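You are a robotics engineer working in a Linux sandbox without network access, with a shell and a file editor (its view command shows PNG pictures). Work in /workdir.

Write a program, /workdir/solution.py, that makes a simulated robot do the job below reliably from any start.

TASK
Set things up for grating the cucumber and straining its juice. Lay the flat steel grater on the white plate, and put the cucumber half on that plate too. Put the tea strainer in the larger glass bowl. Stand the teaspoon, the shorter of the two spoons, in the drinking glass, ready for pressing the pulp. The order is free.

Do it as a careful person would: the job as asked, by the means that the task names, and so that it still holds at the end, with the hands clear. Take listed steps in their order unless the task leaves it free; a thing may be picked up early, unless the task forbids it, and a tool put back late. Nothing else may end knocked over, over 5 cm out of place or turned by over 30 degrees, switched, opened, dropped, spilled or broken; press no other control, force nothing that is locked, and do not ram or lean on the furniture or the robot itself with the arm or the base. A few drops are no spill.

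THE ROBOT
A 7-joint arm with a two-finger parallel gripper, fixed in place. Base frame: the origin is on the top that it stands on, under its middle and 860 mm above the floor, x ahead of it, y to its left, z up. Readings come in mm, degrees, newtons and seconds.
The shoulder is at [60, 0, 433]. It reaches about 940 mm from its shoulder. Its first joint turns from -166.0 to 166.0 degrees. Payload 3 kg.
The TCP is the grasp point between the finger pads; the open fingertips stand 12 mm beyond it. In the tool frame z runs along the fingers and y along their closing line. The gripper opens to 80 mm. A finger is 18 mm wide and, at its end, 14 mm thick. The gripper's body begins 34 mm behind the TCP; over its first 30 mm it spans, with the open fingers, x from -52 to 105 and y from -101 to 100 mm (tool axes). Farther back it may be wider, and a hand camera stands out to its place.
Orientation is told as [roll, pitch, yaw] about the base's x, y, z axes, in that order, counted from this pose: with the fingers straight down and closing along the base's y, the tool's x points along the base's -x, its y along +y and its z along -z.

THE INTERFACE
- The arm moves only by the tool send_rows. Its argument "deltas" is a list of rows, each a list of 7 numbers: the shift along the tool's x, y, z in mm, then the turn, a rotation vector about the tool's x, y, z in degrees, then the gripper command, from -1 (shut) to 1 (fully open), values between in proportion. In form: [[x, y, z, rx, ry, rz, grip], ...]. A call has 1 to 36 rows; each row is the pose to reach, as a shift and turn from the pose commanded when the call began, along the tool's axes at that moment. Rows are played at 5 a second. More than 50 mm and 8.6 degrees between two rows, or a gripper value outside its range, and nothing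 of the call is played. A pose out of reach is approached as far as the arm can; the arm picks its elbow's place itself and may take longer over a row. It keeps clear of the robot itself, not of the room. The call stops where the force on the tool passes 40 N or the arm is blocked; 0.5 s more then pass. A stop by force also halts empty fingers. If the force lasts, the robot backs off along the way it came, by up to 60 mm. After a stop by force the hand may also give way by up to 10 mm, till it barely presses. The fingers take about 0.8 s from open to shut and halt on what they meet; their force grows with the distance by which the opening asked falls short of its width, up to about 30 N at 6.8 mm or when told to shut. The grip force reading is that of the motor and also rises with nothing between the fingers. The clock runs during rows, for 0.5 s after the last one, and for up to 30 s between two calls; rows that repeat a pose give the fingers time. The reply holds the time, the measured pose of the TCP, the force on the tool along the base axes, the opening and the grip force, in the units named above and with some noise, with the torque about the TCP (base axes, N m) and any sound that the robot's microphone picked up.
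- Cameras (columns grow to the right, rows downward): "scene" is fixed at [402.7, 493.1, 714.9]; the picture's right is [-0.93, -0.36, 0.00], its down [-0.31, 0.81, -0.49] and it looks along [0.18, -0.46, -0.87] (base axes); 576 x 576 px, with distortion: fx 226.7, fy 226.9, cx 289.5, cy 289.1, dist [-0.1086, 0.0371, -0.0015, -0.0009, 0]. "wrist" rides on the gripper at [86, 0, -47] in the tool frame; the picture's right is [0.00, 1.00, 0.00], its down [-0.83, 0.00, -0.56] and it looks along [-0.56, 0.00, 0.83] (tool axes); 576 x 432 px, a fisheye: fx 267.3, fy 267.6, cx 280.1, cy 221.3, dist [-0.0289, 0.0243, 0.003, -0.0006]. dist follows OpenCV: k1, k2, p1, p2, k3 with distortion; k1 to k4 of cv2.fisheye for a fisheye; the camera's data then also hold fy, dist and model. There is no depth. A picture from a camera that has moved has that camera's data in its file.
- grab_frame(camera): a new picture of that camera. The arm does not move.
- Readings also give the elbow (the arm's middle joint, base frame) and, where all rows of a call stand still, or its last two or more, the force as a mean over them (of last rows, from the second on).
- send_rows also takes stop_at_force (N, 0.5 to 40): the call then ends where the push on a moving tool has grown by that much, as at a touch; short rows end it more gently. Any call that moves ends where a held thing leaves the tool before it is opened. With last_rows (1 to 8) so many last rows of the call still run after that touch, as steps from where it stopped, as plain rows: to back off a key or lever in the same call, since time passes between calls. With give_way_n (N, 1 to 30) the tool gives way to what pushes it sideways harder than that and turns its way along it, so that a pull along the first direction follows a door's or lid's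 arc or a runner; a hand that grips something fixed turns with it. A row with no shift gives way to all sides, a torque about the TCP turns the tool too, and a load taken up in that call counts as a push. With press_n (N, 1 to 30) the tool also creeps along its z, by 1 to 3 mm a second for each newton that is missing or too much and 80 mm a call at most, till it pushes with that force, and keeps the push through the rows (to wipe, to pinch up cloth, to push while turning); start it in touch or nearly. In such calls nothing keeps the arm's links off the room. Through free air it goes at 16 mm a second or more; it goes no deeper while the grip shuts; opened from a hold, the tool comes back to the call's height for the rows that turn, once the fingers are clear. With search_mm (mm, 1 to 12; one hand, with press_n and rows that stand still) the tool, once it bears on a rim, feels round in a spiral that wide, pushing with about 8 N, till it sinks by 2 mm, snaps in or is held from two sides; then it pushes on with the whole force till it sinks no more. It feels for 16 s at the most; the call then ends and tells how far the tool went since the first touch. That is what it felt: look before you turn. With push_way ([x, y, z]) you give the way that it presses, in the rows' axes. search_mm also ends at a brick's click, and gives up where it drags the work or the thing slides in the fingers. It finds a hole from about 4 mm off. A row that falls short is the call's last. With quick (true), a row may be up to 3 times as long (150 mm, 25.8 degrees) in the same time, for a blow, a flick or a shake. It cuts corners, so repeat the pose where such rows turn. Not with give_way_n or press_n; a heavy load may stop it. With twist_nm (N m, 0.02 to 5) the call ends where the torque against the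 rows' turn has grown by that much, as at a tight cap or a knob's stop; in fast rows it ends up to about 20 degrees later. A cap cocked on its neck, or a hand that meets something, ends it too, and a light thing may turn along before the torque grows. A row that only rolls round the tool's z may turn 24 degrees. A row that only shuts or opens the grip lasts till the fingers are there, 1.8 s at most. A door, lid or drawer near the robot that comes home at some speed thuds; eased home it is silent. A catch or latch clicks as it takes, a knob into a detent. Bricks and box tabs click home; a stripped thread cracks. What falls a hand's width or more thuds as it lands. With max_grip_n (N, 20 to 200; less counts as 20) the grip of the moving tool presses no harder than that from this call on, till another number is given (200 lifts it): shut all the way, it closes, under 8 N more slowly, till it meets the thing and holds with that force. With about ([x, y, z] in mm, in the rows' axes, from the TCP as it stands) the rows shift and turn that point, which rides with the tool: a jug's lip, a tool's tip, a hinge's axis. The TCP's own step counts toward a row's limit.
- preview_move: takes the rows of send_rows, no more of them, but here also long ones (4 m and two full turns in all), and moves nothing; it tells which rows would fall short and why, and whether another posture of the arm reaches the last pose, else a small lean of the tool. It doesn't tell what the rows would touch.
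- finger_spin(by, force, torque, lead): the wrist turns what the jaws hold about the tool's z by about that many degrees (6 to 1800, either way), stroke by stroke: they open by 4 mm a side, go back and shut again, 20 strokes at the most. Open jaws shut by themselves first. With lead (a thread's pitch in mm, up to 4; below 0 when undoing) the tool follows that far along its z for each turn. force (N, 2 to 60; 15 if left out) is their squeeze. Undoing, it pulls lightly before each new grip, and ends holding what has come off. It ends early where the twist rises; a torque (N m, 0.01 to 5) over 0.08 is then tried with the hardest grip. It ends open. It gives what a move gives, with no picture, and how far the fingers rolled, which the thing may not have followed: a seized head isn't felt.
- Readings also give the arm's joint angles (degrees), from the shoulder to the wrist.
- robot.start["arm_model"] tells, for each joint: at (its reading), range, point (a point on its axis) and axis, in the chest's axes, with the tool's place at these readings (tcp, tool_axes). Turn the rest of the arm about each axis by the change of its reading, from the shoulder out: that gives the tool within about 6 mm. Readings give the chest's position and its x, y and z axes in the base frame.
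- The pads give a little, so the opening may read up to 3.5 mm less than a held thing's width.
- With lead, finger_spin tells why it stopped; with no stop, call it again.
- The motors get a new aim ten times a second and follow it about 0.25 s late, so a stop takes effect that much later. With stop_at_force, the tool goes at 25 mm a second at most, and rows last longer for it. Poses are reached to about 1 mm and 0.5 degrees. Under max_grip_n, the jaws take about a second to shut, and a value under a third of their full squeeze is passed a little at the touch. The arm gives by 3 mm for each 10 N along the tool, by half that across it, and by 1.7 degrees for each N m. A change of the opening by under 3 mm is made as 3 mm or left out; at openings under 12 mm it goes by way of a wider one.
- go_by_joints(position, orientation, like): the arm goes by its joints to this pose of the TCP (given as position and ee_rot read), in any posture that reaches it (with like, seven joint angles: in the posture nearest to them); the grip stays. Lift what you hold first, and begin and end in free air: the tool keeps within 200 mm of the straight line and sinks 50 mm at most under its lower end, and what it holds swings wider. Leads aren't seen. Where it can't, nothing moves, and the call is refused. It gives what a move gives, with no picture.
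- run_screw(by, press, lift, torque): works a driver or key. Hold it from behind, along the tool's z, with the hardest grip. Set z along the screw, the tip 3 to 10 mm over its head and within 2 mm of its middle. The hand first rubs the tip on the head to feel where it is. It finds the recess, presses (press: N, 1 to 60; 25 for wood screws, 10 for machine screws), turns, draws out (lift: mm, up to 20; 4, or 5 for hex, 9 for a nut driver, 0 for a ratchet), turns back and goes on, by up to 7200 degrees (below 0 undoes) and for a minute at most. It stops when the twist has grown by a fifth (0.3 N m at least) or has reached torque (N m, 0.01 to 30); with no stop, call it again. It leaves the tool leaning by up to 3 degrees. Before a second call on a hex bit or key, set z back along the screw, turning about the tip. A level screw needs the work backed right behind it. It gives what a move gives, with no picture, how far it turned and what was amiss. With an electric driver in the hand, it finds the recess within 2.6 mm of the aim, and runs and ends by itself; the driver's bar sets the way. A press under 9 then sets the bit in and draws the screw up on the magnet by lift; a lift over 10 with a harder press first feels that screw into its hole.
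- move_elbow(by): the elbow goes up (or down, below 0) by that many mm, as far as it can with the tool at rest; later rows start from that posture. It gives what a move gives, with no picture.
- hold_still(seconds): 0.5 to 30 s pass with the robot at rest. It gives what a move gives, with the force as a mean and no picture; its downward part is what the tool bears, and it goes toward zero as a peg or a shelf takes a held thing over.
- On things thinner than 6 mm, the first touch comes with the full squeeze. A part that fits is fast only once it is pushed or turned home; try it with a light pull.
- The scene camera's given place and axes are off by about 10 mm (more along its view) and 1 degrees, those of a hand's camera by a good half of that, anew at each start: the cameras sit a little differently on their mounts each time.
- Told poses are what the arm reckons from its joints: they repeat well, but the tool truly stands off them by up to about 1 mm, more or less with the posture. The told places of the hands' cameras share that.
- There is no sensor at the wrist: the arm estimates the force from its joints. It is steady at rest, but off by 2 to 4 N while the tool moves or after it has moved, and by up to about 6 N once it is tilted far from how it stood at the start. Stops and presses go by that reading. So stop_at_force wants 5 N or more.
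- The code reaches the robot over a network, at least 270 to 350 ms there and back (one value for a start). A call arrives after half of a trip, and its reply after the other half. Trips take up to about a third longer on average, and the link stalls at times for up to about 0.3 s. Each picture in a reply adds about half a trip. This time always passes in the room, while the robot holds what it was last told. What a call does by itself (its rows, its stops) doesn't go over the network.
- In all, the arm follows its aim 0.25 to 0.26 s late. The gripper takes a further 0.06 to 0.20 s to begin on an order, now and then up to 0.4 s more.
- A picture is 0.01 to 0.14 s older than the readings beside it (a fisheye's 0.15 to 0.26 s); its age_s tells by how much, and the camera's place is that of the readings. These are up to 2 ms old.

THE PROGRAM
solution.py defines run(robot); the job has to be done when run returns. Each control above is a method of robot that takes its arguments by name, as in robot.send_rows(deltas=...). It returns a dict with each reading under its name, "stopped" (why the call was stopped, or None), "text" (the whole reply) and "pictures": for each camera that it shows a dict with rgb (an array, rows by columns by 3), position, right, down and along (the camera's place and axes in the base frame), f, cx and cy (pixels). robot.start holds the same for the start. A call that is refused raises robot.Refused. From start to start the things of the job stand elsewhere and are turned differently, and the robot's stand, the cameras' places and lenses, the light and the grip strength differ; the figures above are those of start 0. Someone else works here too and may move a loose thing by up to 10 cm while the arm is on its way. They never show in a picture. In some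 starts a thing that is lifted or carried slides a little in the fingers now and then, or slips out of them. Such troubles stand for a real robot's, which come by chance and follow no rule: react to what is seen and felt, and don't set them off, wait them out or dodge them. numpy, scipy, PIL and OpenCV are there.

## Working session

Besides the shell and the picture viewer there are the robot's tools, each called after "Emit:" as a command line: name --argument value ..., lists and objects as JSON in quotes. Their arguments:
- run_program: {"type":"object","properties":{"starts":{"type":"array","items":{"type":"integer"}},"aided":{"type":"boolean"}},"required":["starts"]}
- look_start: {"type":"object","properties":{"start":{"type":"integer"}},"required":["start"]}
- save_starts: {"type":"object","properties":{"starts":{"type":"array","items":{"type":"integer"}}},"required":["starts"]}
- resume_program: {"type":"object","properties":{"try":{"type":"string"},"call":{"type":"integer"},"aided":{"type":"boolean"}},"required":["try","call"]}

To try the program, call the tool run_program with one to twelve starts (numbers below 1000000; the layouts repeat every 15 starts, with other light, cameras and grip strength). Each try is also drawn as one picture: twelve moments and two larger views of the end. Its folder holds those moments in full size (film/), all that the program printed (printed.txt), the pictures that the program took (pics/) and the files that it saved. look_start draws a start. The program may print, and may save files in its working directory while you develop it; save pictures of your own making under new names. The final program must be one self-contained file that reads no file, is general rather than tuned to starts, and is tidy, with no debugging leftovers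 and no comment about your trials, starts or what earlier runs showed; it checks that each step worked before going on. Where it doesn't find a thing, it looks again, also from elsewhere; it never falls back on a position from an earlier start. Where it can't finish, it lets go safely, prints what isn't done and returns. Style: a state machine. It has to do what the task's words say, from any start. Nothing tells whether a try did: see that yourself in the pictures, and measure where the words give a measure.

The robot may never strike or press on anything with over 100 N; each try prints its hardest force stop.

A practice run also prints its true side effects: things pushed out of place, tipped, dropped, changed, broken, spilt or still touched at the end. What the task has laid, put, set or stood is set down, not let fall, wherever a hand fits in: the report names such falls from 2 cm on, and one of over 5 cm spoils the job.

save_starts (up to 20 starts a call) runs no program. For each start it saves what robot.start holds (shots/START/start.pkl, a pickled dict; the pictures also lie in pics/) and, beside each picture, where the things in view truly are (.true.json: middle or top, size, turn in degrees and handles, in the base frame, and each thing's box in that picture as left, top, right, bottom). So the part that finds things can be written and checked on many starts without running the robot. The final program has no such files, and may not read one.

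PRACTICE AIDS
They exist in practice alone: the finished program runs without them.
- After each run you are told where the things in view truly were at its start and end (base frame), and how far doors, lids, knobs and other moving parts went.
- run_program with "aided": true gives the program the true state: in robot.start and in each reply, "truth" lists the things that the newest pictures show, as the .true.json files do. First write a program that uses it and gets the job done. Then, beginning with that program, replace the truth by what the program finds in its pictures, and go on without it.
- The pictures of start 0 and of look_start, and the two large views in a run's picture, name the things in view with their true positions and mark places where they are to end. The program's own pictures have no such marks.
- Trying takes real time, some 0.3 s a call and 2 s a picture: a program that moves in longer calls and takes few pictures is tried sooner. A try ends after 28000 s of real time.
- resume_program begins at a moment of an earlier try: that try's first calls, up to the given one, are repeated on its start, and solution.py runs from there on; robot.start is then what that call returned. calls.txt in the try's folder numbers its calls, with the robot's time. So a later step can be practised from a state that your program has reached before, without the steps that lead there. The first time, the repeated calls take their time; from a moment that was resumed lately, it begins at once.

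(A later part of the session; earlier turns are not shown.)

```bash
cd /workdir/dev; ls; wc -l s?_*.py dev_tail.py; cat build.sh; cat dev_tail.py
```

```text
base.py
build.sh
collect.py
ctl.py
dev_tail.py
gt.npy
gt.py
holds.pkl
kin.py
lay.py
lg.sh
lib0.py
mont.py
mt.pkl
mt2.pkl
ov.py
p1.py
p2.py
p3.py
p4.py
p5.py
p6.py
pad.py
pad2.py
ped.py
probe1.py
probe2.py
probe3.py
rec.py
room.py
room2.py
s1_arm.py
s2_space.py
s3_sight.py
s4_things.py
s5_models.py
s6_plan.py
s7_run.py
shape.py
shape2.py
sm.sh
sol.py
sub.py
t1.py
t10.py
t11.py
t12.py
t13.py
t14.py
t15.py
t16.py
t17.py
t18.py
t19.py
t2.py
t20.py
t21.py
t22.py
t23.py
t24.py
t25.py
t26.py
t27.py
t28.py
t29.py
t3.py
t30.py
t31.py
t32.py
t33.py
t34.py
t35.py
t36.py
t37.py
t38.py
t39.py
t4.py
t40.py
t41.py
t42.py
t43.py
t44.py
t45.py
t46.py
t47.py
t48.py
t49.py
t5.py
t6.py
t7.py
t8.py
t9.py
v1.py
v2.py
v3.py
v4.py
   209 s1_arm.py
   308 s2_space.py
   162 s3_sight.py
   175 s4_things.py
   374 s5_models.py
   202 s6_plan.py
   569 s7_run.py
    95 dev_tail.py
  2094 total
#!/bin/sh
# build.sh [practice drops per thing]
cd /workdir/dev; cat s1_arm.py s2_space.py s3_sight.py s4_*.py s5_*.py s6_*.py s7_*.py > sol.py
sed "s/@DROPS@/${1:-0}/" dev_tail.py | cat sol.py - > ../solution.py
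echo "def note(*a): pass" >> sol.py
python -m py_compile ../solution.py


# ---- dev only
import pickle, time, builtins, traceback, resource
def print(*a): builtins.print(*a,file=open("log.txt","a"))
DROPS=@DROPS@; SPOON_IN=False; FORCE_DRAG=0; FAKE_MOVE=1; FAKED=set()
NAMES={'spoon':'tablespoon','large glass bowl':'large bowl','tumbler':'drinking glass','small glass bowl':'small bowl','dip dish':'dish','rose water bottle':'bottle'}
CZ={'grater':2,'cucumber half':19,'tea strainer':24,'teaspoon':7}
TRUTH={}; REC=[]; CALLS=[0]; T0=time.time(); LASTPIC=[None]; STATE=[None]
def r1(x): return np.round(np.asarray(x,float),1).tolist()
def r0(x): return np.round(np.asarray(x,float)).astype(int).tolist()
def terr(name,W):
    c=apply(W,[[0,0,CZ.get(name,0)]])[0]; t=TRUTH.get(name)
    s=f"{r0(c)}"+(f" y{heading(W[:2,0]):.0f} t{np.degrees(np.arccos(np.clip(W[2,2],-1,1))):.0f}" if name in CZ else '')
    if t is None: return s+f' pic {LASTPIC[0]}'
    return s+f" true {r0(t['centre'])}"+(f" y{wrap(t.get('yaw',0)+90*(name=='grater')):.0f} t{t.get('tilt')}" if name in CZ else '')+f" err {length(c[:2]-t['centre'][:2]):.1f} pic {LASTPIC[0]}"
def note(what,*a):
    if what=='state':
        p=a[1]; STATE[0]=a[0]
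        if FAKE_MOVE and a[0]=='LIFT' and p.errand is Errand.DELIVER and p.thing not in FAKED:
            FAKED.add(p.thing); rng=np.random.default_rng(CALLS[0])
            for _ in range(50):
                W=shifted(p.target.pose,rng.uniform(40,95)*unit(rng.uniform(0,360))); c=W[:3,3]; R=p.target.wall[-1][0]
                if clearance([x for o in p.scene.others(p.target) if not(o.placed) for x in o.obstacles()]+STAND+p.scene.space().zones,c[None]+(0,0,15),np.array([R]))>0 and length(c[:2]-SHOULDER[:2])<830: break
            else: W=p.target.pose
            print('FAKE MOVE',p.target.name,r0(W[:3,3]-p.target.pose[:3,3]))
            for j in p.jobs:
                if j.target is p.target and j.thing.placed: j.thing.pose=shifted(j.thing.pose,W[:3,3]-p.target.pose[:3,3])
            p.target.pose=W
        print(f"== {a[0]} {p.job.thing.name if p.job else ''} call {CALLS[0]} t {p.arm.reading['t']:.0f}"+(f" real {time.time()-T0:.0f} MB {resource.getrusage(0).ru_maxrss//1000}" if a[0] in('CHOOSE','FINISH') else ''))
        if a[0]=='CHOOSE' and p.job is None:
            for n,t in p.scene.things.items(): print('   ',n,None if t.pose is None else terr(n,t.pose))
    elif what=='find':
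        print('   find',a[0],'score %.2f'%a[2],terr(a[0],a[1]),'views',a[3]); REC.append(dict(what='find',name=a[0],pose=a[1],score=a[2],pic=LASTPIC[0],n=a[3]))
    elif what=='propped': print('   propped',a[0],'score %.2f (flat %.2f)'%a[2:],terr(a[0],a[1]))
    elif what=='track': print('   track',a[0],'score %.2f seen %.2f rival %.2f at %.0f'%a[2:],terr(a[0],a[1]))
    elif what=='plan':
        p=a[1]
        if p.move is not None:
            g=np.linalg.inv(p.thing.pose)@p.move.way[-1]; z=g[:3,2]
            print('   plan',round(a[0],1),p.errand.name,r0(p.grip.point),p.grip.width,p.grip.yaw,f"a{np.degrees(np.arctan2(z[0],-z[2])):.0f} b{np.degrees(np.arcsin(z[1])):.0f} cam{'+' if g[0,0]>0 else '-'}",r0(p.move.posture),'' if p.move.drag is None else (r0(g[:3,3]),r0(p.move.drag)))
        REC.append(dict(what='plan',name=p.thing.name,poses={n:t.pose for n,t in p.scene.things.items()},joints=p.arm.joints,pic=LASTPIC[0],cost=a[0]))
    elif what=='placing':
        p=a[0]; W=p.move.way[-1]@p.scene.load.hold
        print('   placing %.1f'%p.move.cost,p.errand.name,terr(p.thing.name,W).split('true')[0],'tool tilt %.0f'%np.degrees(np.arccos(-p.move.way[-1][2,2])),'way',r0(p.move.way[:,:3,3]),'shows',p.scene.shows(p.target,p.move.way[0]))
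    elif what in('down','shut'):
        p=a[0]; r=p.arm.reading; print('  ',what,'off',r1(p.arm.pose[:3,3]-p.move.way[-1][:3,3]),'F',r['wrist_force'],'w',r['width'],'gf',r['grip_force'])
    elif what=='hold':
        L,v=a[:2]; print('   hold w',v.opening,'n',len(L.marks.points),'present %.2f best %.2f'%a[2:4],r0(a[4]),'DANGLES' if L.dangles else 'SLID' if a[3]>max(.25,1.35*a[2]) else '',terr(L.thing.name,v.tool@(a[5] if a[3]>max(.25,1.35*a[2]) else L.hold)))
    elif what=='route':
        if a[1] is None or len(a[2].load): print('   route extra',a[0],None if a[1] is None else r0(a[2].load_middle(tool_pose(a[1]))[:,0]))
    elif what=='placed':
        j=a[0]; W=a[1]; n=j.thing.name; print('   placed',n,'score %.2f'%a[2],'met',j.is_met_by(W),terr(n,W))
        REC.append(dict(what='check',name=n,pose=j.thing.pose,target=j.target.pose,pic=LASTPIC[0],n=a[3]))
    else: print('  ',what,*[r0(x) if isinstance(x,np.ndarray) else round(float(x),2) if isinstance(x,(float,np.floating)) else x for x in a])
class Spy:
    def __init__(s,r): s.r=r; s.start=r.start; s.Refused=r.Refused; s.pics=[]; s.prog=None; s.dropped={}; s.rng=np.random.default_rng(int(np.sum(r.start['pictures']['wrist']['rgb'].astype(int))) if r.start['pictures'] else 0)
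    def practice_drop(s,n,k):
        # practice only: the hand itself opens partway through a move, so that the recovery can be tried
        P=s.prog; L=P.scene.load
        if not(DROPS and L and s.dropped.get(L.thing.name,0)<DROPS): return None
        if L.thing.name=='teaspoon' and SPOON_IN:
            if not(n=='send_rows' and STATE[0]=='LOWER' and 'stop_at_force' in k): return None
        elif n=='go_by_joints' and s.rng.random()<0.4:
            q=P.arm.joints+(np.array(k['like'])-P.arm.joints)*min(1,s.rng.uniform(0.3,1.25)); T=tool_pose(q)
            try: s.r.go_by_joints(position=T[:3,3].tolist(),orientation=Rotation.from_matrix((T@DOWN)[:3,:3]).as_euler('xyz',degrees=True).tolist(),like=q.tolist())
            except s.Refused: return None
        elif n=='send_rows' and STATE[0]=='LOWER' and len(k['deltas'])>2 and s.rng.random()<0.8:
            s.r.send_rows(deltas=k['deltas'][:s.rng.integers(1,len(k['deltas']))])
        else: return None
        s.dropped[L.thing.name]=s.dropped.get(L.thing.name,0)+1
        s.r.send_rows(deltas=[[0]*6+[min(1,(P.grip.width+14)/40-1)]]*4); g=dict(s.r.send_rows(deltas=[[0]*6+[-1]]*3)); g['stopped']='practice drop'
        return g
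    def __getattr__(s,n):
        def f(**k):
            CALLS[0]+=1; g=s.practice_drop(n,k) or getattr(s.r,n)(**k); L=s.prog.scene.load
            for t in g.get('truth') or []:
                if 'centre' not in t or t['name'] in('lid','oil dropper bottle','cotton pad'): continue
                nm=NAMES.get(t['name'],t['name']); o=TRUTH.get(nm)
                if o and length(np.array(o['centre'])-t['centre'])>5 and not(L and L.thing.name==nm): print('   (truth:',nm,r0(o['centre']),'->',r0(t['centre']),'tilt',t.get('tilt'),'tcp',r0(s.prog.arm.pose[:3,3]),')')
                TRUTH[nm]=t
            if g.get('stopped'): print('   !!',n,'call',CALLS[0],g['stopped'].split(';')[0][:70],r0(g['position']),'w',g.get('width'))
            if n=='grab_frame':
                p=dict(g['pictures'][k['camera']]); p['rgb']=cv2.imencode('.png',p['rgb'])[1]; LASTPIC[0]=len(s.pics)
                s.pics.append(dict(pic=p,pose=s.prog.arm.pose,width=s.prog.arm.width,truth=g.get('truth'),call=CALLS[0]))
            return g
        return f
def run(robot):
    spy=Spy(robot); P=spy.prog=Program(spy)
    if robot.start['t']>1: P.arm.set_opening(80); P.arm.glide(shifted(P.arm.pose,100*UP))
    if FORCE_DRAG:
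        plan=P.plan; P.plan=lambda errand,grips: (np.inf,errand,None,None) if P.job.tries<2 and (FORCE_DRAG==1 or P.job is not P.jobs[0]) else plan(errand,grips)
    try: P.run()
    except Exception: print(traceback.format_exc())
    pickle.dump(dict(pics=spy.pics,rec=REC,mount=P.scene.mount,table=P.scene.table),open('rec.pkl','wb'))
```

```bash
cd /workdir/dev; cat s7_run.py
```

```text
# ---------------------------------------------------------------- what the robot knows of the table


def slides(x=0.0, z=0.0, pitch=0.0):
    """Motions of a thing between the pads, in the tool frame. It swings about the fingertips."""
    return frame(np.stack(np.broadcast_arrays(x, 0, z + 6), -1), 0, pitch) @ frame([0, 0, -6])


class Load:
    """The thing in the hand, and its pose in the tool frame."""

    def __init__(self, thing, view):
        self.thing = thing
        self.hold = self.first_hold = np.linalg.inv(view.tool) @ thing.pose
        self.marks = thing.outline.snapped(thing.pose, view) if thing.outline.kind == "edges" else None
        self.dangles = False        # it has swung so far that its pose is lost

    def cover(self):
        return self.thing.cover(self.hold)

    def swept(self):
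        """Balls round all that the thing may take up while it is carried, as it may swing in the fingers."""
        angles = np.arange(-90, 91, 22.5) if self.dangles else self.thing.swing * np.array([-1, 0, 1])
        return np.vstack([self.thing.cover(hold) for hold in slides(pitch=angles) @ self.hold])

    def follow(self, view):
        """Sees whether the thing has slid or swung between the fingers since it was taken."""
        if self.marks is None or len(self.marks.points) < 20 or self.dangles:
            return
        x, z, pitch = combinations(range(-12, 13, 2), (-2, 0, 2, 4, 7), range(-40, 41, 2))
        holds = np.concatenate([slides(x, z, pitch) @ self.first_hold, [self.hold]])
        *scores, present = self.marks.scores(view.tool @ holds, [view])
        best = np.argmax(scores * (1 - 0.006 * abs(x) - 0.015 * abs(z) - 0.004 * abs(pitch)))
        self.dangles = max(scores) + self.thing.outline.scores(view.tool @ holds[::7], [view]).max() < 0.35
        note("hold", self, view, present, scores[best], (x[best], z[best], pitch[best]), holds[best])
        if scores[best] > max(0.25, 1.35 * present):
            self.hold = holds[best]


class Scene:
    """Takes pictures, and keeps where the table and the things are and what the hand holds."""

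    def __init__(self, arm):
        self.arm, self.things = arm, all_things()
        self.mount, self.table = frame(), None
        self.overview, self.guesses, self.surveys = [], {}, 0
        self.load = self.view = None        # what is in the hand, and the newest picture

    def others(self, *left_out):
        carried = self.load and self.load.thing
        return [thing for thing in self.things.values() if thing.pose is not None and thing not in (carried, *left_out)]

    def space(self, without=None, hollow=(), margin=1.0):
        """The free space as far as it is known, with the hand as it is. The hand may enter the hollow things."""
        if self.table is None:
            return Space([])
        obstacles = [part for thing in self.others(without, *hollow) for part in thing.obstacles()]
        bowl, glass, bottle = (self.things[name] for name in ("large bowl", "drinking glass", "bottle"))
        gap = -2000 if bowl.pose is None else (np.linalg.inv(self.table) @ bowl.pose)[0, 3]
        height = BOTTLE_HEIGHT if bowl.pose is None or bottle.pose is None else JAR_HEIGHT
        zones = [block(self.table, xs, (BACK_ROW, 400), (-50, height), 3)
                 for xs in ((-3000, gap - 125), (gap + 125, 3000))]
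        if not self.overview:
            zones.append(block(self.table, (-750, 750), (-400, 400), (-50, BOTTLE_HEIGHT), 3))
        berths = [post(thing.pose[:3, 3], thing.wall[-1][0] + 70, HANDLE_HEIGHT if thing.filled else thing.wall[-1][1], 0)
                  for thing in (bowl, glass) if thing.pose is not None]
        clutter = ([thing.obstacles()[0] for thing in self.others() if thing.wall] + STAND + table_edges(self.table)
                   + [replace(zone, margin=50) for zone in zones])
        clutter = [replace(region, heights=(-900, 2000)) for region in clutter]
        return Space(obstacles + furniture(self.table), zones, berths,
                     [Vessel(thing.pose[:3, 3], thing.wall, margin) for thing in hollow],
                     clutter if self.load else [],
                     self.arm.width, self.load.swept() if self.load else NO_LOAD)

    def space_round(self, thing):
        """The free space for taking a thing, which may lie in or on a vessel."""
        points = thing.cover(thing.pose)[:, :2]
        hollow = [other for other in self.others() if other.wall and len(other.wall) > 1
                  and length(points - other.pose[:2, 3]).min() < other.wall[-1][0]]
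        return self.space(thing, hollow, 3.0)

    def picture(self):
        picture = self.arm.robot.grab_frame(camera="wrist")["pictures"]["wrist"]
        self.view = View(picture, self.arm.pose, self.arm.width, self.mount)
        return self.view

    def glance(self):
        """A picture of what lies beyond the load, if there is one."""
        view = self.picture()
        if self.load:
            self.load.follow(view)
            view.hide(self.load.cover())
        return view

    def ensure_hold(self):
        if self.load and self.arm.held_width() < 0.5:
            raise Trouble(f"the {self.load.thing.name} has slipped out")

    def look(self, place, distance, slants, vain=(), across=None):
        """Views of a place, one for each slant, each from another side."""
        views, space = [], self.space()
        for slant in slants:
            others = [view.pose for view in views]
            for joints in viewpoints(place, distance, slant, space, self.arm.joints, others, vain, across):
                arrived = self.arm.travel(joints, space)
                self.ensure_hold()
                if arrived:
                    views.append(self.glance())
                    break
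        return views

    def look_round(self, ways):
        """Views all round, with the hand drawn in so far that it needs no knowledge of the room."""
        def drawn_in(way):
            return frame(SHOULDER * (1, 1, 0), way) @ frame([340, 0, 320], 0, -10) @ DOWN

        arm, views, space = self.arm, [], Space([])
        now = heading(arm.pose[:3, 3] - SHOULDER)
        arm.glide(shifted(arm.pose, drawn_in(now)[:3, 3] - arm.pose[:3, 3]), step=40)
        for way in sorted(ways, reverse=bool(now > 0)):
            joints, costs = space.best_postures(drawn_in(way)[None], arm.joints)
            if np.isfinite(costs[0]) and arm.travel(joints[0], space):
                views.append(self.picture())
        return views

    def survey(self):
        """Looks over all of the table that is in reach, each time from other places, and finds the things."""
        offset, slant, views = 110 * (self.surveys % 2), 20 * (self.surveys % 3), []
        self.surveys += 1
        for row, y in enumerate((-270, -30, 200)):
            for x in np.arange(-560, 650, 240)[::-1 if row % 2 else 1] + offset:
                place = apply(self.table, [(x, y, 0)])[0]
                if 230 < length(place) and length(place - SHOULDER * (1, 1, 0)) < 1000:
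                    views += self.look(place, 310, [slant])
        if len(views) < 3:
            raise Trouble("the table could not be looked over")
        chart = Chart(views, self.table, TABLE_HALF + 20)
        found = []
        for thing in self.things.values():
            if not thing.placed:
                fits = [fit for fit in thing.search(chart) if not any(thing.clashes(fit[0], other) for other in found)]
                self.guesses[thing] = [pose for pose, score in fits if score >= 0.4 * thing.least]
                if thing.seen and not thing.lost:
                    found.append(thing)
                elif fits and fits[0][1] >= thing.least and thing.is_believed(*fits[0]):
                    thing.pose = fits[0][0]
                    found.append(thing)
        marks = [self.things[name] for name in ("plate", "drinking glass", "grater")]
        marks = [thing for thing in marks if thing.pose is not None]
        if marks and not self.overview:
            self.mount = true_mount(self.mount, views, marks)
        self.overview = views

    def find(self, thing, slants=(0, 25)):
        """Looks closely where the thing was last seen, then where else it might be. Returns the views that show it."""
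        seen = []
        guesses = ([] if thing.pose is None else [thing.pose] * 2) + ([] if self.load else self.guesses.get(thing, []))
        while guesses and len(seen) < (3 if self.load else 5):
            guess = guesses.pop(0)
            middle = thing.middle(guess)
            if sum(length(middle - place) < 50 for place in seen) > (guess is thing.pose):
                continue
            seen.append(middle)
            views = self.look(middle, thing.view_distance(), slants, thing.vain, None if thing.wall else guess[:3, 0])
            if not views:
                continue
            chart = Chart(views, frame(guess[:3, 3] * (1, 1, 0)), (150, 150))
            pose, score = thing.locate(chart, wide=thing.was_left_near(guess))
            note("find", thing.name, pose, score, len(views))
            free = not any(thing.clashes(pose, other) for other in self.others(thing) if other.seen or thing.handled)
            if free and length(thing.middle(pose) - middle) >= 50 and score >= 0.5 * thing.least:
                guesses.insert(0, pose)
            elif free and thing.is_believed(pose, score):
                if not (self.load and thing.stays_at(pose)):
                    thing.pose, thing.seen = pose, score
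                thing.vain, thing.lost = (), False
                return views
            elif guess is thing.pose:
                thing.vain = (*thing.vain[-3:], *[view.pose for view in views])
        thing.lost = True
        return []

    def track(self, thing, share):
        """How the thing has shifted in the newest picture, or None if it's gone.

        It has to show with that share of the score that it had at a close look, and nowhere near much better.
        """
        views, footing = [self.view], thing.footing()
        pose, score = thing.fit(thing.pose, views, span=4.0)
        rival, rival_score = thing.search(Chart(views, footing, (110, 110)), [np.linalg.inv(footing) @ thing.pose], 4)[0]
        note("track", thing.name, pose, score, thing.seen, rival_score, pose_gap(rival, thing.pose)[0])
        if thing.stays_at(rival):
            pose, score = thing.pose, max(score, rival_score)
        if score < max(share * thing.seen, 0.7 * rival_score) or pose_gap(pose, thing.pose)[0] > 15:
            return None
        return pose @ np.linalg.inv(thing.pose)

    def shows(self, thing, tool):
        """Whether the camera sees enough of a thing from that pose of the tool, past what the hand holds."""
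        return self.view.share_in_sight(apply(thing.pose, thing.outline.points), tool) > 0.4

    def unhandiness(self, thing, places, views, caution):
        """For level poses of the thing on the table: grows with the reach and with what lies near.

        What the views show lying there is weighted by the caution.
        """
        reach, outward = thing.outline.reach(), places[:, :3, 3] - SHOULDER * (1, 1, 0)
        ground = (oval((0, 0, 3), reach + 15, 50, kind="busy") + oval((0, 0, 3), reach, 25, count=30)
                  + line([(-reach, 0, 3), (reach, 0, 3)], spacing=10))
        tall = [part for other in self.others(thing) for part in other.obstacles()] + STAND + self.space().zones
        room = clearance(tall, apply(places, [(-40, 0, 70), (0, 0, 70)]), np.zeros(2))
        inside = (TABLE_HALF - abs((np.linalg.inv(self.table) @ places)[:, :2, 3])).min(-1)
        return (caution * ground.scores(places, views) + ((length(outward) - 500) / 150) ** 2
                + (wrap(heading(places[:, :2, 0]) - heading(outward)) / 100) ** 2
                + 4 * np.maximum(0, 1 - room / 130) ** 2 + 20 * np.maximum(0, 1 - inside / 80) ** 2)

    def parking_places(self, thing):
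        """Poses on clear table at a handy distance, and their costs."""
        x, y, yaw = combinations(range(-550, 551, 50), range(-280, 121, 50), range(0, 360, 30))
        places = self.table @ frame(np.column_stack([x, y, 0 * x]), yaw)
        outward = length(places[:, :2, 3] - SHOULDER[:2])
        places = places[(outward > 300) & (outward < HANDY_REACH)]
        costs = self.unhandiness(thing, places, self.overview, 60) + length(places[:, :3, 3] - thing.pose[:3, 3]) / 250
        best = np.argsort(costs)[:200]
        return shifted(places[best] @ thing.rests[0 if thing.pose[2, 2] > 0.5 else -1], 0.5 * UP), costs[best]


# ---------------------------------------------------------------- the program

class State(Enum):
    ORIENT = auto()         # find the camera's mount and the table
    SURVEY = auto()         # look over the table for all things
    CHOOSE = auto()         # take up the next job that isn't done
    LOCATE = auto()         # look closely at the job's target and thing
    APPROACH = auto()       # plan, and hover over the thing
    DESCEND = auto()        # bring the fingers down to it
    DRAG = auto()           # pull a thing that can't be taken to where it can
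    GRASP = auto()
    LIFT = auto()
    SIGHT = auto()          # look at the target past the load
    CARRY = auto()          # bring the load beside its place
    LOWER = auto()          # bring it close over its place, with an eye on load and target
    PLACE = auto()          # set it down and draw back
    CHECK = auto()          # see whether it lies as asked
    RECOVER = auto()        # get the hand free after a trouble
    LET_GO = auto()         # set down a load that can't be brought anywhere
    REVIEW = auto()         # see whether all still holds
    FINISH = auto()
    END = auto()


class Errand(Enum):
    DELIVER = auto()        # bring the thing to its target
    PARK = auto()           # bring it to a spot on the table where it can be taken better
    DRAG = auto()           # only drag it a little way over the table


MAX_TRIES, MAX_IDLE, MAX_SURVEYS, MAX_TROUBLES = 25, 9, 6, 150


class Program:
    """The state machine. Each state is the method of its name, which returns the next state."""

    def __init__(self, robot):
        self.arm = Arm(robot)
        self.scene = Scene(self.arm)
        self.jobs = all_jobs(self.scene.things)
        self.job = self.thing = self.target = self.errand = self.move = self.grip = None
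        self.sighted = False        # whether the target has been looked at since the thing was taken
        self.snags = 0              # troubles since the thing was taken

    def run(self):
        state, troubles = State.ORIENT, 0
        while state is not State.END:
            note("state", state.name, self)
            try:
                state = getattr(self, state.name.lower())()
            except (Trouble, self.arm.robot.Refused) as trouble:
                print(f"{state.name}: {trouble}")
                troubles += 1
                if state in (State.ORIENT, State.LET_GO):
                    state = State.FINISH
                elif troubles < MAX_TROUBLES:
                    state = State.RECOVER
                else:
                    state = State.LET_GO if self.scene.load else State.FINISH

    def take_up(self, job):
        self.job, self.thing, self.target, self.move = job, job.thing, job.target, None

    def places(self, errand):
        if errand is Errand.PARK:
            return self.scene.parking_places(self.thing)
        return self.job.in_target(self.job.places[0]), self.job.places[1]

    def placing_space(self, errand, hold, grip):
        hollow = [self.target] if errand is Errand.DELIVER else []
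        return replace(self.scene.space(self.thing, hollow), opening=grip.parted(), load=self.thing.cover(hold))

    def placing(self, errand, places, hold, grip, near):
        """The best move that sets the thing down at one of the places, if held so; or None."""
        dangling = self.scene.load and self.scene.load.dangles
        rise = self.job.rise if errand is Errand.DELIVER else 150 if dangling else 75
        return place_move(*places, rise, hold, self.placing_space(errand, hold, grip), near)

    def plan(self, errand, grips):
        """The pick that is cheapest together with its placing, as (cost, errand, move, grip)."""
        best, places = (np.inf, errand, None, None), self.places(errand)
        picks = pick_moves(self.thing, grips, places, self.scene.space_round(self.thing), self.arm.joints,
                           self.job.misses)
        for count, (move, grip, least) in enumerate(picks):
            if least + 0.5 > best[0] or count > (80 if best[0] > AWKWARD else 30):
                break
            hold = np.linalg.inv(move.way[-1]) @ grip.turned(self.thing.pose)
            placing = self.placing(errand, places, hold, grip, move.posture)
            if placing is not None and move.cost + placing.cost < best[0]:
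                best = move.cost + placing.cost, errand, move, grip
        return best

    def plan_drag(self):
        scene, thing = self.scene, self.thing
        shifts = DRAG_LENGTH * unit(np.arange(0, 360, 20))
        scene.view.hide(thing.cover(np.linalg.inv(scene.view.tool) @ thing.pose) + (0, 0, 0, 8))
        costs = scene.unhandiness(thing, frame(shifts) @ thing.footing(), [scene.view], 25)
        move = drag_move(thing, shifts, costs, scene.space_round(thing), self.arm.joints)
        return np.inf, Errand.DRAG, move, Grip((0, 0, 0), 0, 0)

    def ensure_target(self, share):
        """Sees in the newest picture that the target is still there. One that never shows past the load is trusted."""
        if self.snags < 2 and self.scene.shows(self.target, self.arm.pose):
            if self.scene.track(self.target, share) is None:
                raise Trouble(f"the {self.target.name} does not show where it was")

    def release(self):
        arm, scene = self.arm, self.scene
        self.thing.pose, scene.load = arm.pose @ scene.load.hold, None
        arm.set_opening(self.grip.parted())
        arm.play(way_out(arm.told), stop_at_force=2 * TOUCH)

    def orient(self):
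        views = []
        for ways in ((-90, -30, 30, 90), (-60, 0, 60), (-120, -15, 120)):
            views += self.scene.look_round(ways)
            mount = find_mount(views) if views else None
            if mount is not None:
                for view in views:
                    view.set_mount(mount)
                table, score = find_table(views)
                note("table", table[:3, 3], heading(table[:2, 0]), score)
                if score > 0.9:
                    self.scene.mount, self.scene.table = mount, table
                    return State.SURVEY
        raise Trouble("the table was not found")

    def survey(self):
        if self.scene.surveys < MAX_SURVEYS:
            self.scene.survey()
            for thing in [job.thing for job in self.jobs if job.thing.pose is None]:
                self.scene.find(thing)
        return State.CHOOSE

    def choose(self):
        waiting = [job for job in self.jobs if not job.thing.placed and job.tries < MAX_TRIES and job.idle < MAX_IDLE]
        if not waiting:
            return State.REVIEW
        self.take_up(min(waiting, key=lambda job: job.idle // 4))
        self.job.tries += 1
        self.job.idle += 1
        return State.LOCATE

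    def locate(self):
        job, thing = self.job, self.thing
        self.arm.set_opening(FULL_OPENING)
        views = self.scene.find(self.target)
        if not views:
            print(f"The {self.target.name} is not where it was thought to be.")
            return State.SURVEY
        if not (thing.handled and job.is_shown_met(views)
                or self.scene.find(thing, (0, 25, 25) if thing.handled else (0, 25))):
            print(f"The {thing.name} is not where it was thought to be.")
            return State.SURVEY
        if not job.is_met_by(thing.pose):
            return State.APPROACH
        self.target.filled = True
        thing.placed = job.checked = job.may_fall or not thing.fallen
        return State.CHOOSE if thing.placed else State.APPROACH

    def approach(self):
        job, thing = self.job, self.thing
        best = self.plan(Errand.DELIVER, [grip for grip in thing.grips if not grip.for_parking])
        if best[0] > AWKWARD * (1 + thing.handled * job.tries / 2):
            best = min(best, self.plan(Errand.PARK, thing.grips), key=lambda plan: plan[0])
        if best[2] is None or (len(job.misses) > 2 and best[0] > AWKWARD):
            best = min(best, self.plan(Errand.PARK, thing.skewed_grips()), key=lambda plan: plan[0])
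        if (best[2] is None or len(job.misses) > 3) and not job.is_met_by(thing.pose):
            drag = self.plan_drag()
            best = best if drag[2] is None else drag
        cost, self.errand, self.move, self.grip = best
        note("plan", cost, self)
        if self.move is None:
            thing.placed = job.is_met_by(thing.pose)
            raise Trouble(f"no way to take the {thing.name}")
        job.misses.append(self.grip)
        if not self.arm.travel(self.move.posture, self.scene.space()):
            raise Trouble(f"no way to the {thing.name}")
        self.scene.picture()
        shift = self.scene.track(thing, 0.25)
        if shift is None:
            raise Trouble(f"the {thing.name} does not show where it was")
        thing.pose, self.move.way = shift @ thing.pose, shift @ self.move.way
        return State.DESCEND

    def descend(self):
        arm, scene, move, thing = self.arm, self.scene, self.move, self.thing
        if not (arm.set_opening(self.grip.opening) and arm.glide(move.way[0])
                and arm.glide(move.near_end(), step=10, stop_at_force=TOUCH)):
            raise Trouble(f"the fingers did not get down to the {thing.name}")
        scene.picture()
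        if scene.track(thing, 0.15) is None:
            raise Trouble(f"the {thing.name} does not show where it was")
        if arm.glide(shifted(move.way[-1], 5 * UP), step=10, stop_at_force=TOUCH):
            arm.glide(move.way[-1], step=0.8, stop_at_force=0.75 * TOUCH)
        note("down", self)
        if pose_gap(arm.pose, move.way[-1])[0] > 10:
            raise Trouble(f"the fingers did not get down to the {thing.name}")
        thing.handled = True
        for job in self.jobs:
            job.checked = False
        return State.DRAG if self.errand is Errand.DRAG else State.GRASP

    def drag(self):
        arm, start = self.arm, self.arm.pose
        rows = [start] * 8 + list(between(start, shifted(start, self.move.drag), 6))
        arm.play(rows, press_n=DRAG_PRESS, push_way=(-UP @ start[:3, :3]).tolist())
        note("down", self)
        self.thing.pose = shifted(self.thing.pose, (arm.pose - start)[:3, 3] * (1, 1, 0))
        self.job.misses.clear()
        arm.glide(shifted(arm.pose, 60 * UP))
        return State.CHOOSE

    def grasp(self):
        arm, scene, thing = self.arm, self.scene, self.thing
        arm.play([shifted(arm.pose, 0.2 * UP)])
        arm.set_opening(0, max_grip_n=self.grip.force)
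        thing.pose = self.grip.turned(thing.pose)
        width = arm.held_width()
        note("shut", self)
        if not max(0.7 * self.grip.width - 4, 0.5) < width < self.grip.width + 8:
            raise Trouble(f"the fingers missed the {thing.name}")
        scene.load = Load(thing, scene.picture())
        self.sighted, self.snags, self.job.idle = False, 0, 0
        return State.LIFT

    def lift(self):
        space, way = self.scene.space(), between(self.arm.told, self.move.way[0], 12)
        enough = (space.lowest(way) > LIFT_HEIGHT) & (space.hand_room(way) > 15)
        lifted = self.arm.play(way[:enough.argmax() + 1] if enough.any() else way)
        self.scene.ensure_hold()
        if not lifted:
            raise Trouble(f"the {self.thing.name} did not come up")
        self.job.misses.clear()
        self.scene.glance()
        return State.CARRY

    def sight(self):
        self.sighted = True
        if not self.scene.find(self.target, [(45, 20, 35)[self.snags % 3]]) and self.snags < 2:
            raise Trouble(f"the {self.target.name} was not found")
        return State.CARRY

    def carry(self):
        arm, scene, load = self.arm, self.scene, self.scene.load
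        if load.dangles or not 0.55 * self.grip.width < arm.width < self.grip.width + 8:
            print(f"The {self.thing.name} has turned in the fingers.")
            self.errand = Errand.PARK
        self.move = self.placing(self.errand, self.places(self.errand), load.hold, self.grip, arm.joints)
        if self.move is None:
            raise Trouble(f"no way to set the {self.thing.name} down")
        if self.errand is Errand.DELIVER:
            self.move = from_aside(self.move, self.target, self.placing_space(self.errand, load.hold, self.grip),
                                   scene.space(), lambda tool: scene.shows(self.target, tool))
            if not (self.sighted or scene.shows(self.target, self.move.way[0])):
                return State.SIGHT
        note("placing", self)
        arrived = arm.travel(self.move.posture, scene.space())
        scene.ensure_hold()
        if not arrived:
            raise Trouble(f"the {self.thing.name} did not get to its place")
        return State.LOWER

    def lower(self):
        arm, scene, move = self.arm, self.scene, self.move
        planned = scene.load.cover()
        scene.glance()
        if self.errand is Errand.PARK:
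            return State.PLACE
        if scene.load.dangles or length(planned - scene.load.cover()).max() > 6 and self.snags < 3:
            print(f"The {self.thing.name} has slid in the fingers.")
            self.snags += 1
            return State.CARRY
        self.ensure_target(0.3)
        lowered = arm.glide(*move.way[:-1], step=16) and arm.glide(move.near_end(), step=10, stop_at_force=TOUCH)
        scene.ensure_hold()
        if not lowered:
            raise Trouble(f"the {self.thing.name} did not get down")
        scene.picture().hide(scene.load.cover())
        self.ensure_target(0.25)
        return State.PLACE

    def place(self):
        arm, move = self.arm, self.move
        arm.glide(move.way[-1], step=10, stop_at_force=TOUCH)
        note("down", self)
        self.scene.ensure_hold()
        if self.errand is Errand.DELIVER and pose_gap(arm.pose, move.way[-1])[0] > 12:
            raise Trouble(f"the {self.thing.name} did not get down")
        self.release()
        self.thing.fallen = False
        return State.CHOOSE if self.errand is Errand.PARK else State.CHECK

    def check(self):
        jobs = [job for job in self.jobs if job is self.job or (job.target is self.target and job.thing.placed)]
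        self.target.filled = True
        self.arm.set_opening(FULL_OPENING)
        views = self.scene.find(self.target)
        for job in jobs:
            job.checked, job.thing.placed = True, bool(views) and job.is_shown_met(views)
        return State.CHOOSE

    def recover(self):
        arm, scene, thing = self.arm, self.scene, self.thing
        if scene.load and arm.held_width() < 0.5:
            thing.pose, scene.load = arm.pose @ scene.load.hold, None
            thing.pose, thing.fallen = thing.footing(), True
        if not scene.load and arm.grip < 1:
            arm.set_opening(self.grip.opening)
        if self.move is not None and len(self.move.way_back(arm.pose)):
            arm.glide(*self.move.way_back(arm.pose))
        if not scene.load:
            return State.CHOOSE
        self.snags += 1
        if self.snags > 3:
            self.errand = Errand.PARK
        return State.LET_GO if self.snags > 6 else State.CARRY if self.errand is Errand.PARK else State.SIGHT

    def let_go(self):
        arm = self.arm
        lowest = Space([], opening=arm.width, load=self.scene.load.cover()).lowest(arm.pose) + 4
        arm.glide(shifted(arm.told, -lowest * UP), step=10, stop_at_force=TOUCH)
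        self.release()
        return State.CHOOSE

    def review(self):
        unchecked = [job for job in self.jobs if job.thing.placed and not job.checked]
        if not unchecked:
            return State.FINISH
        self.take_up(unchecked[0])
        return State.CHECK

    def finish(self):
        for job in self.jobs:
            print("Done:" if job.thing.placed else "Not done:", job.words)
        return State.END


def run(robot):
    Program(robot).run()
```

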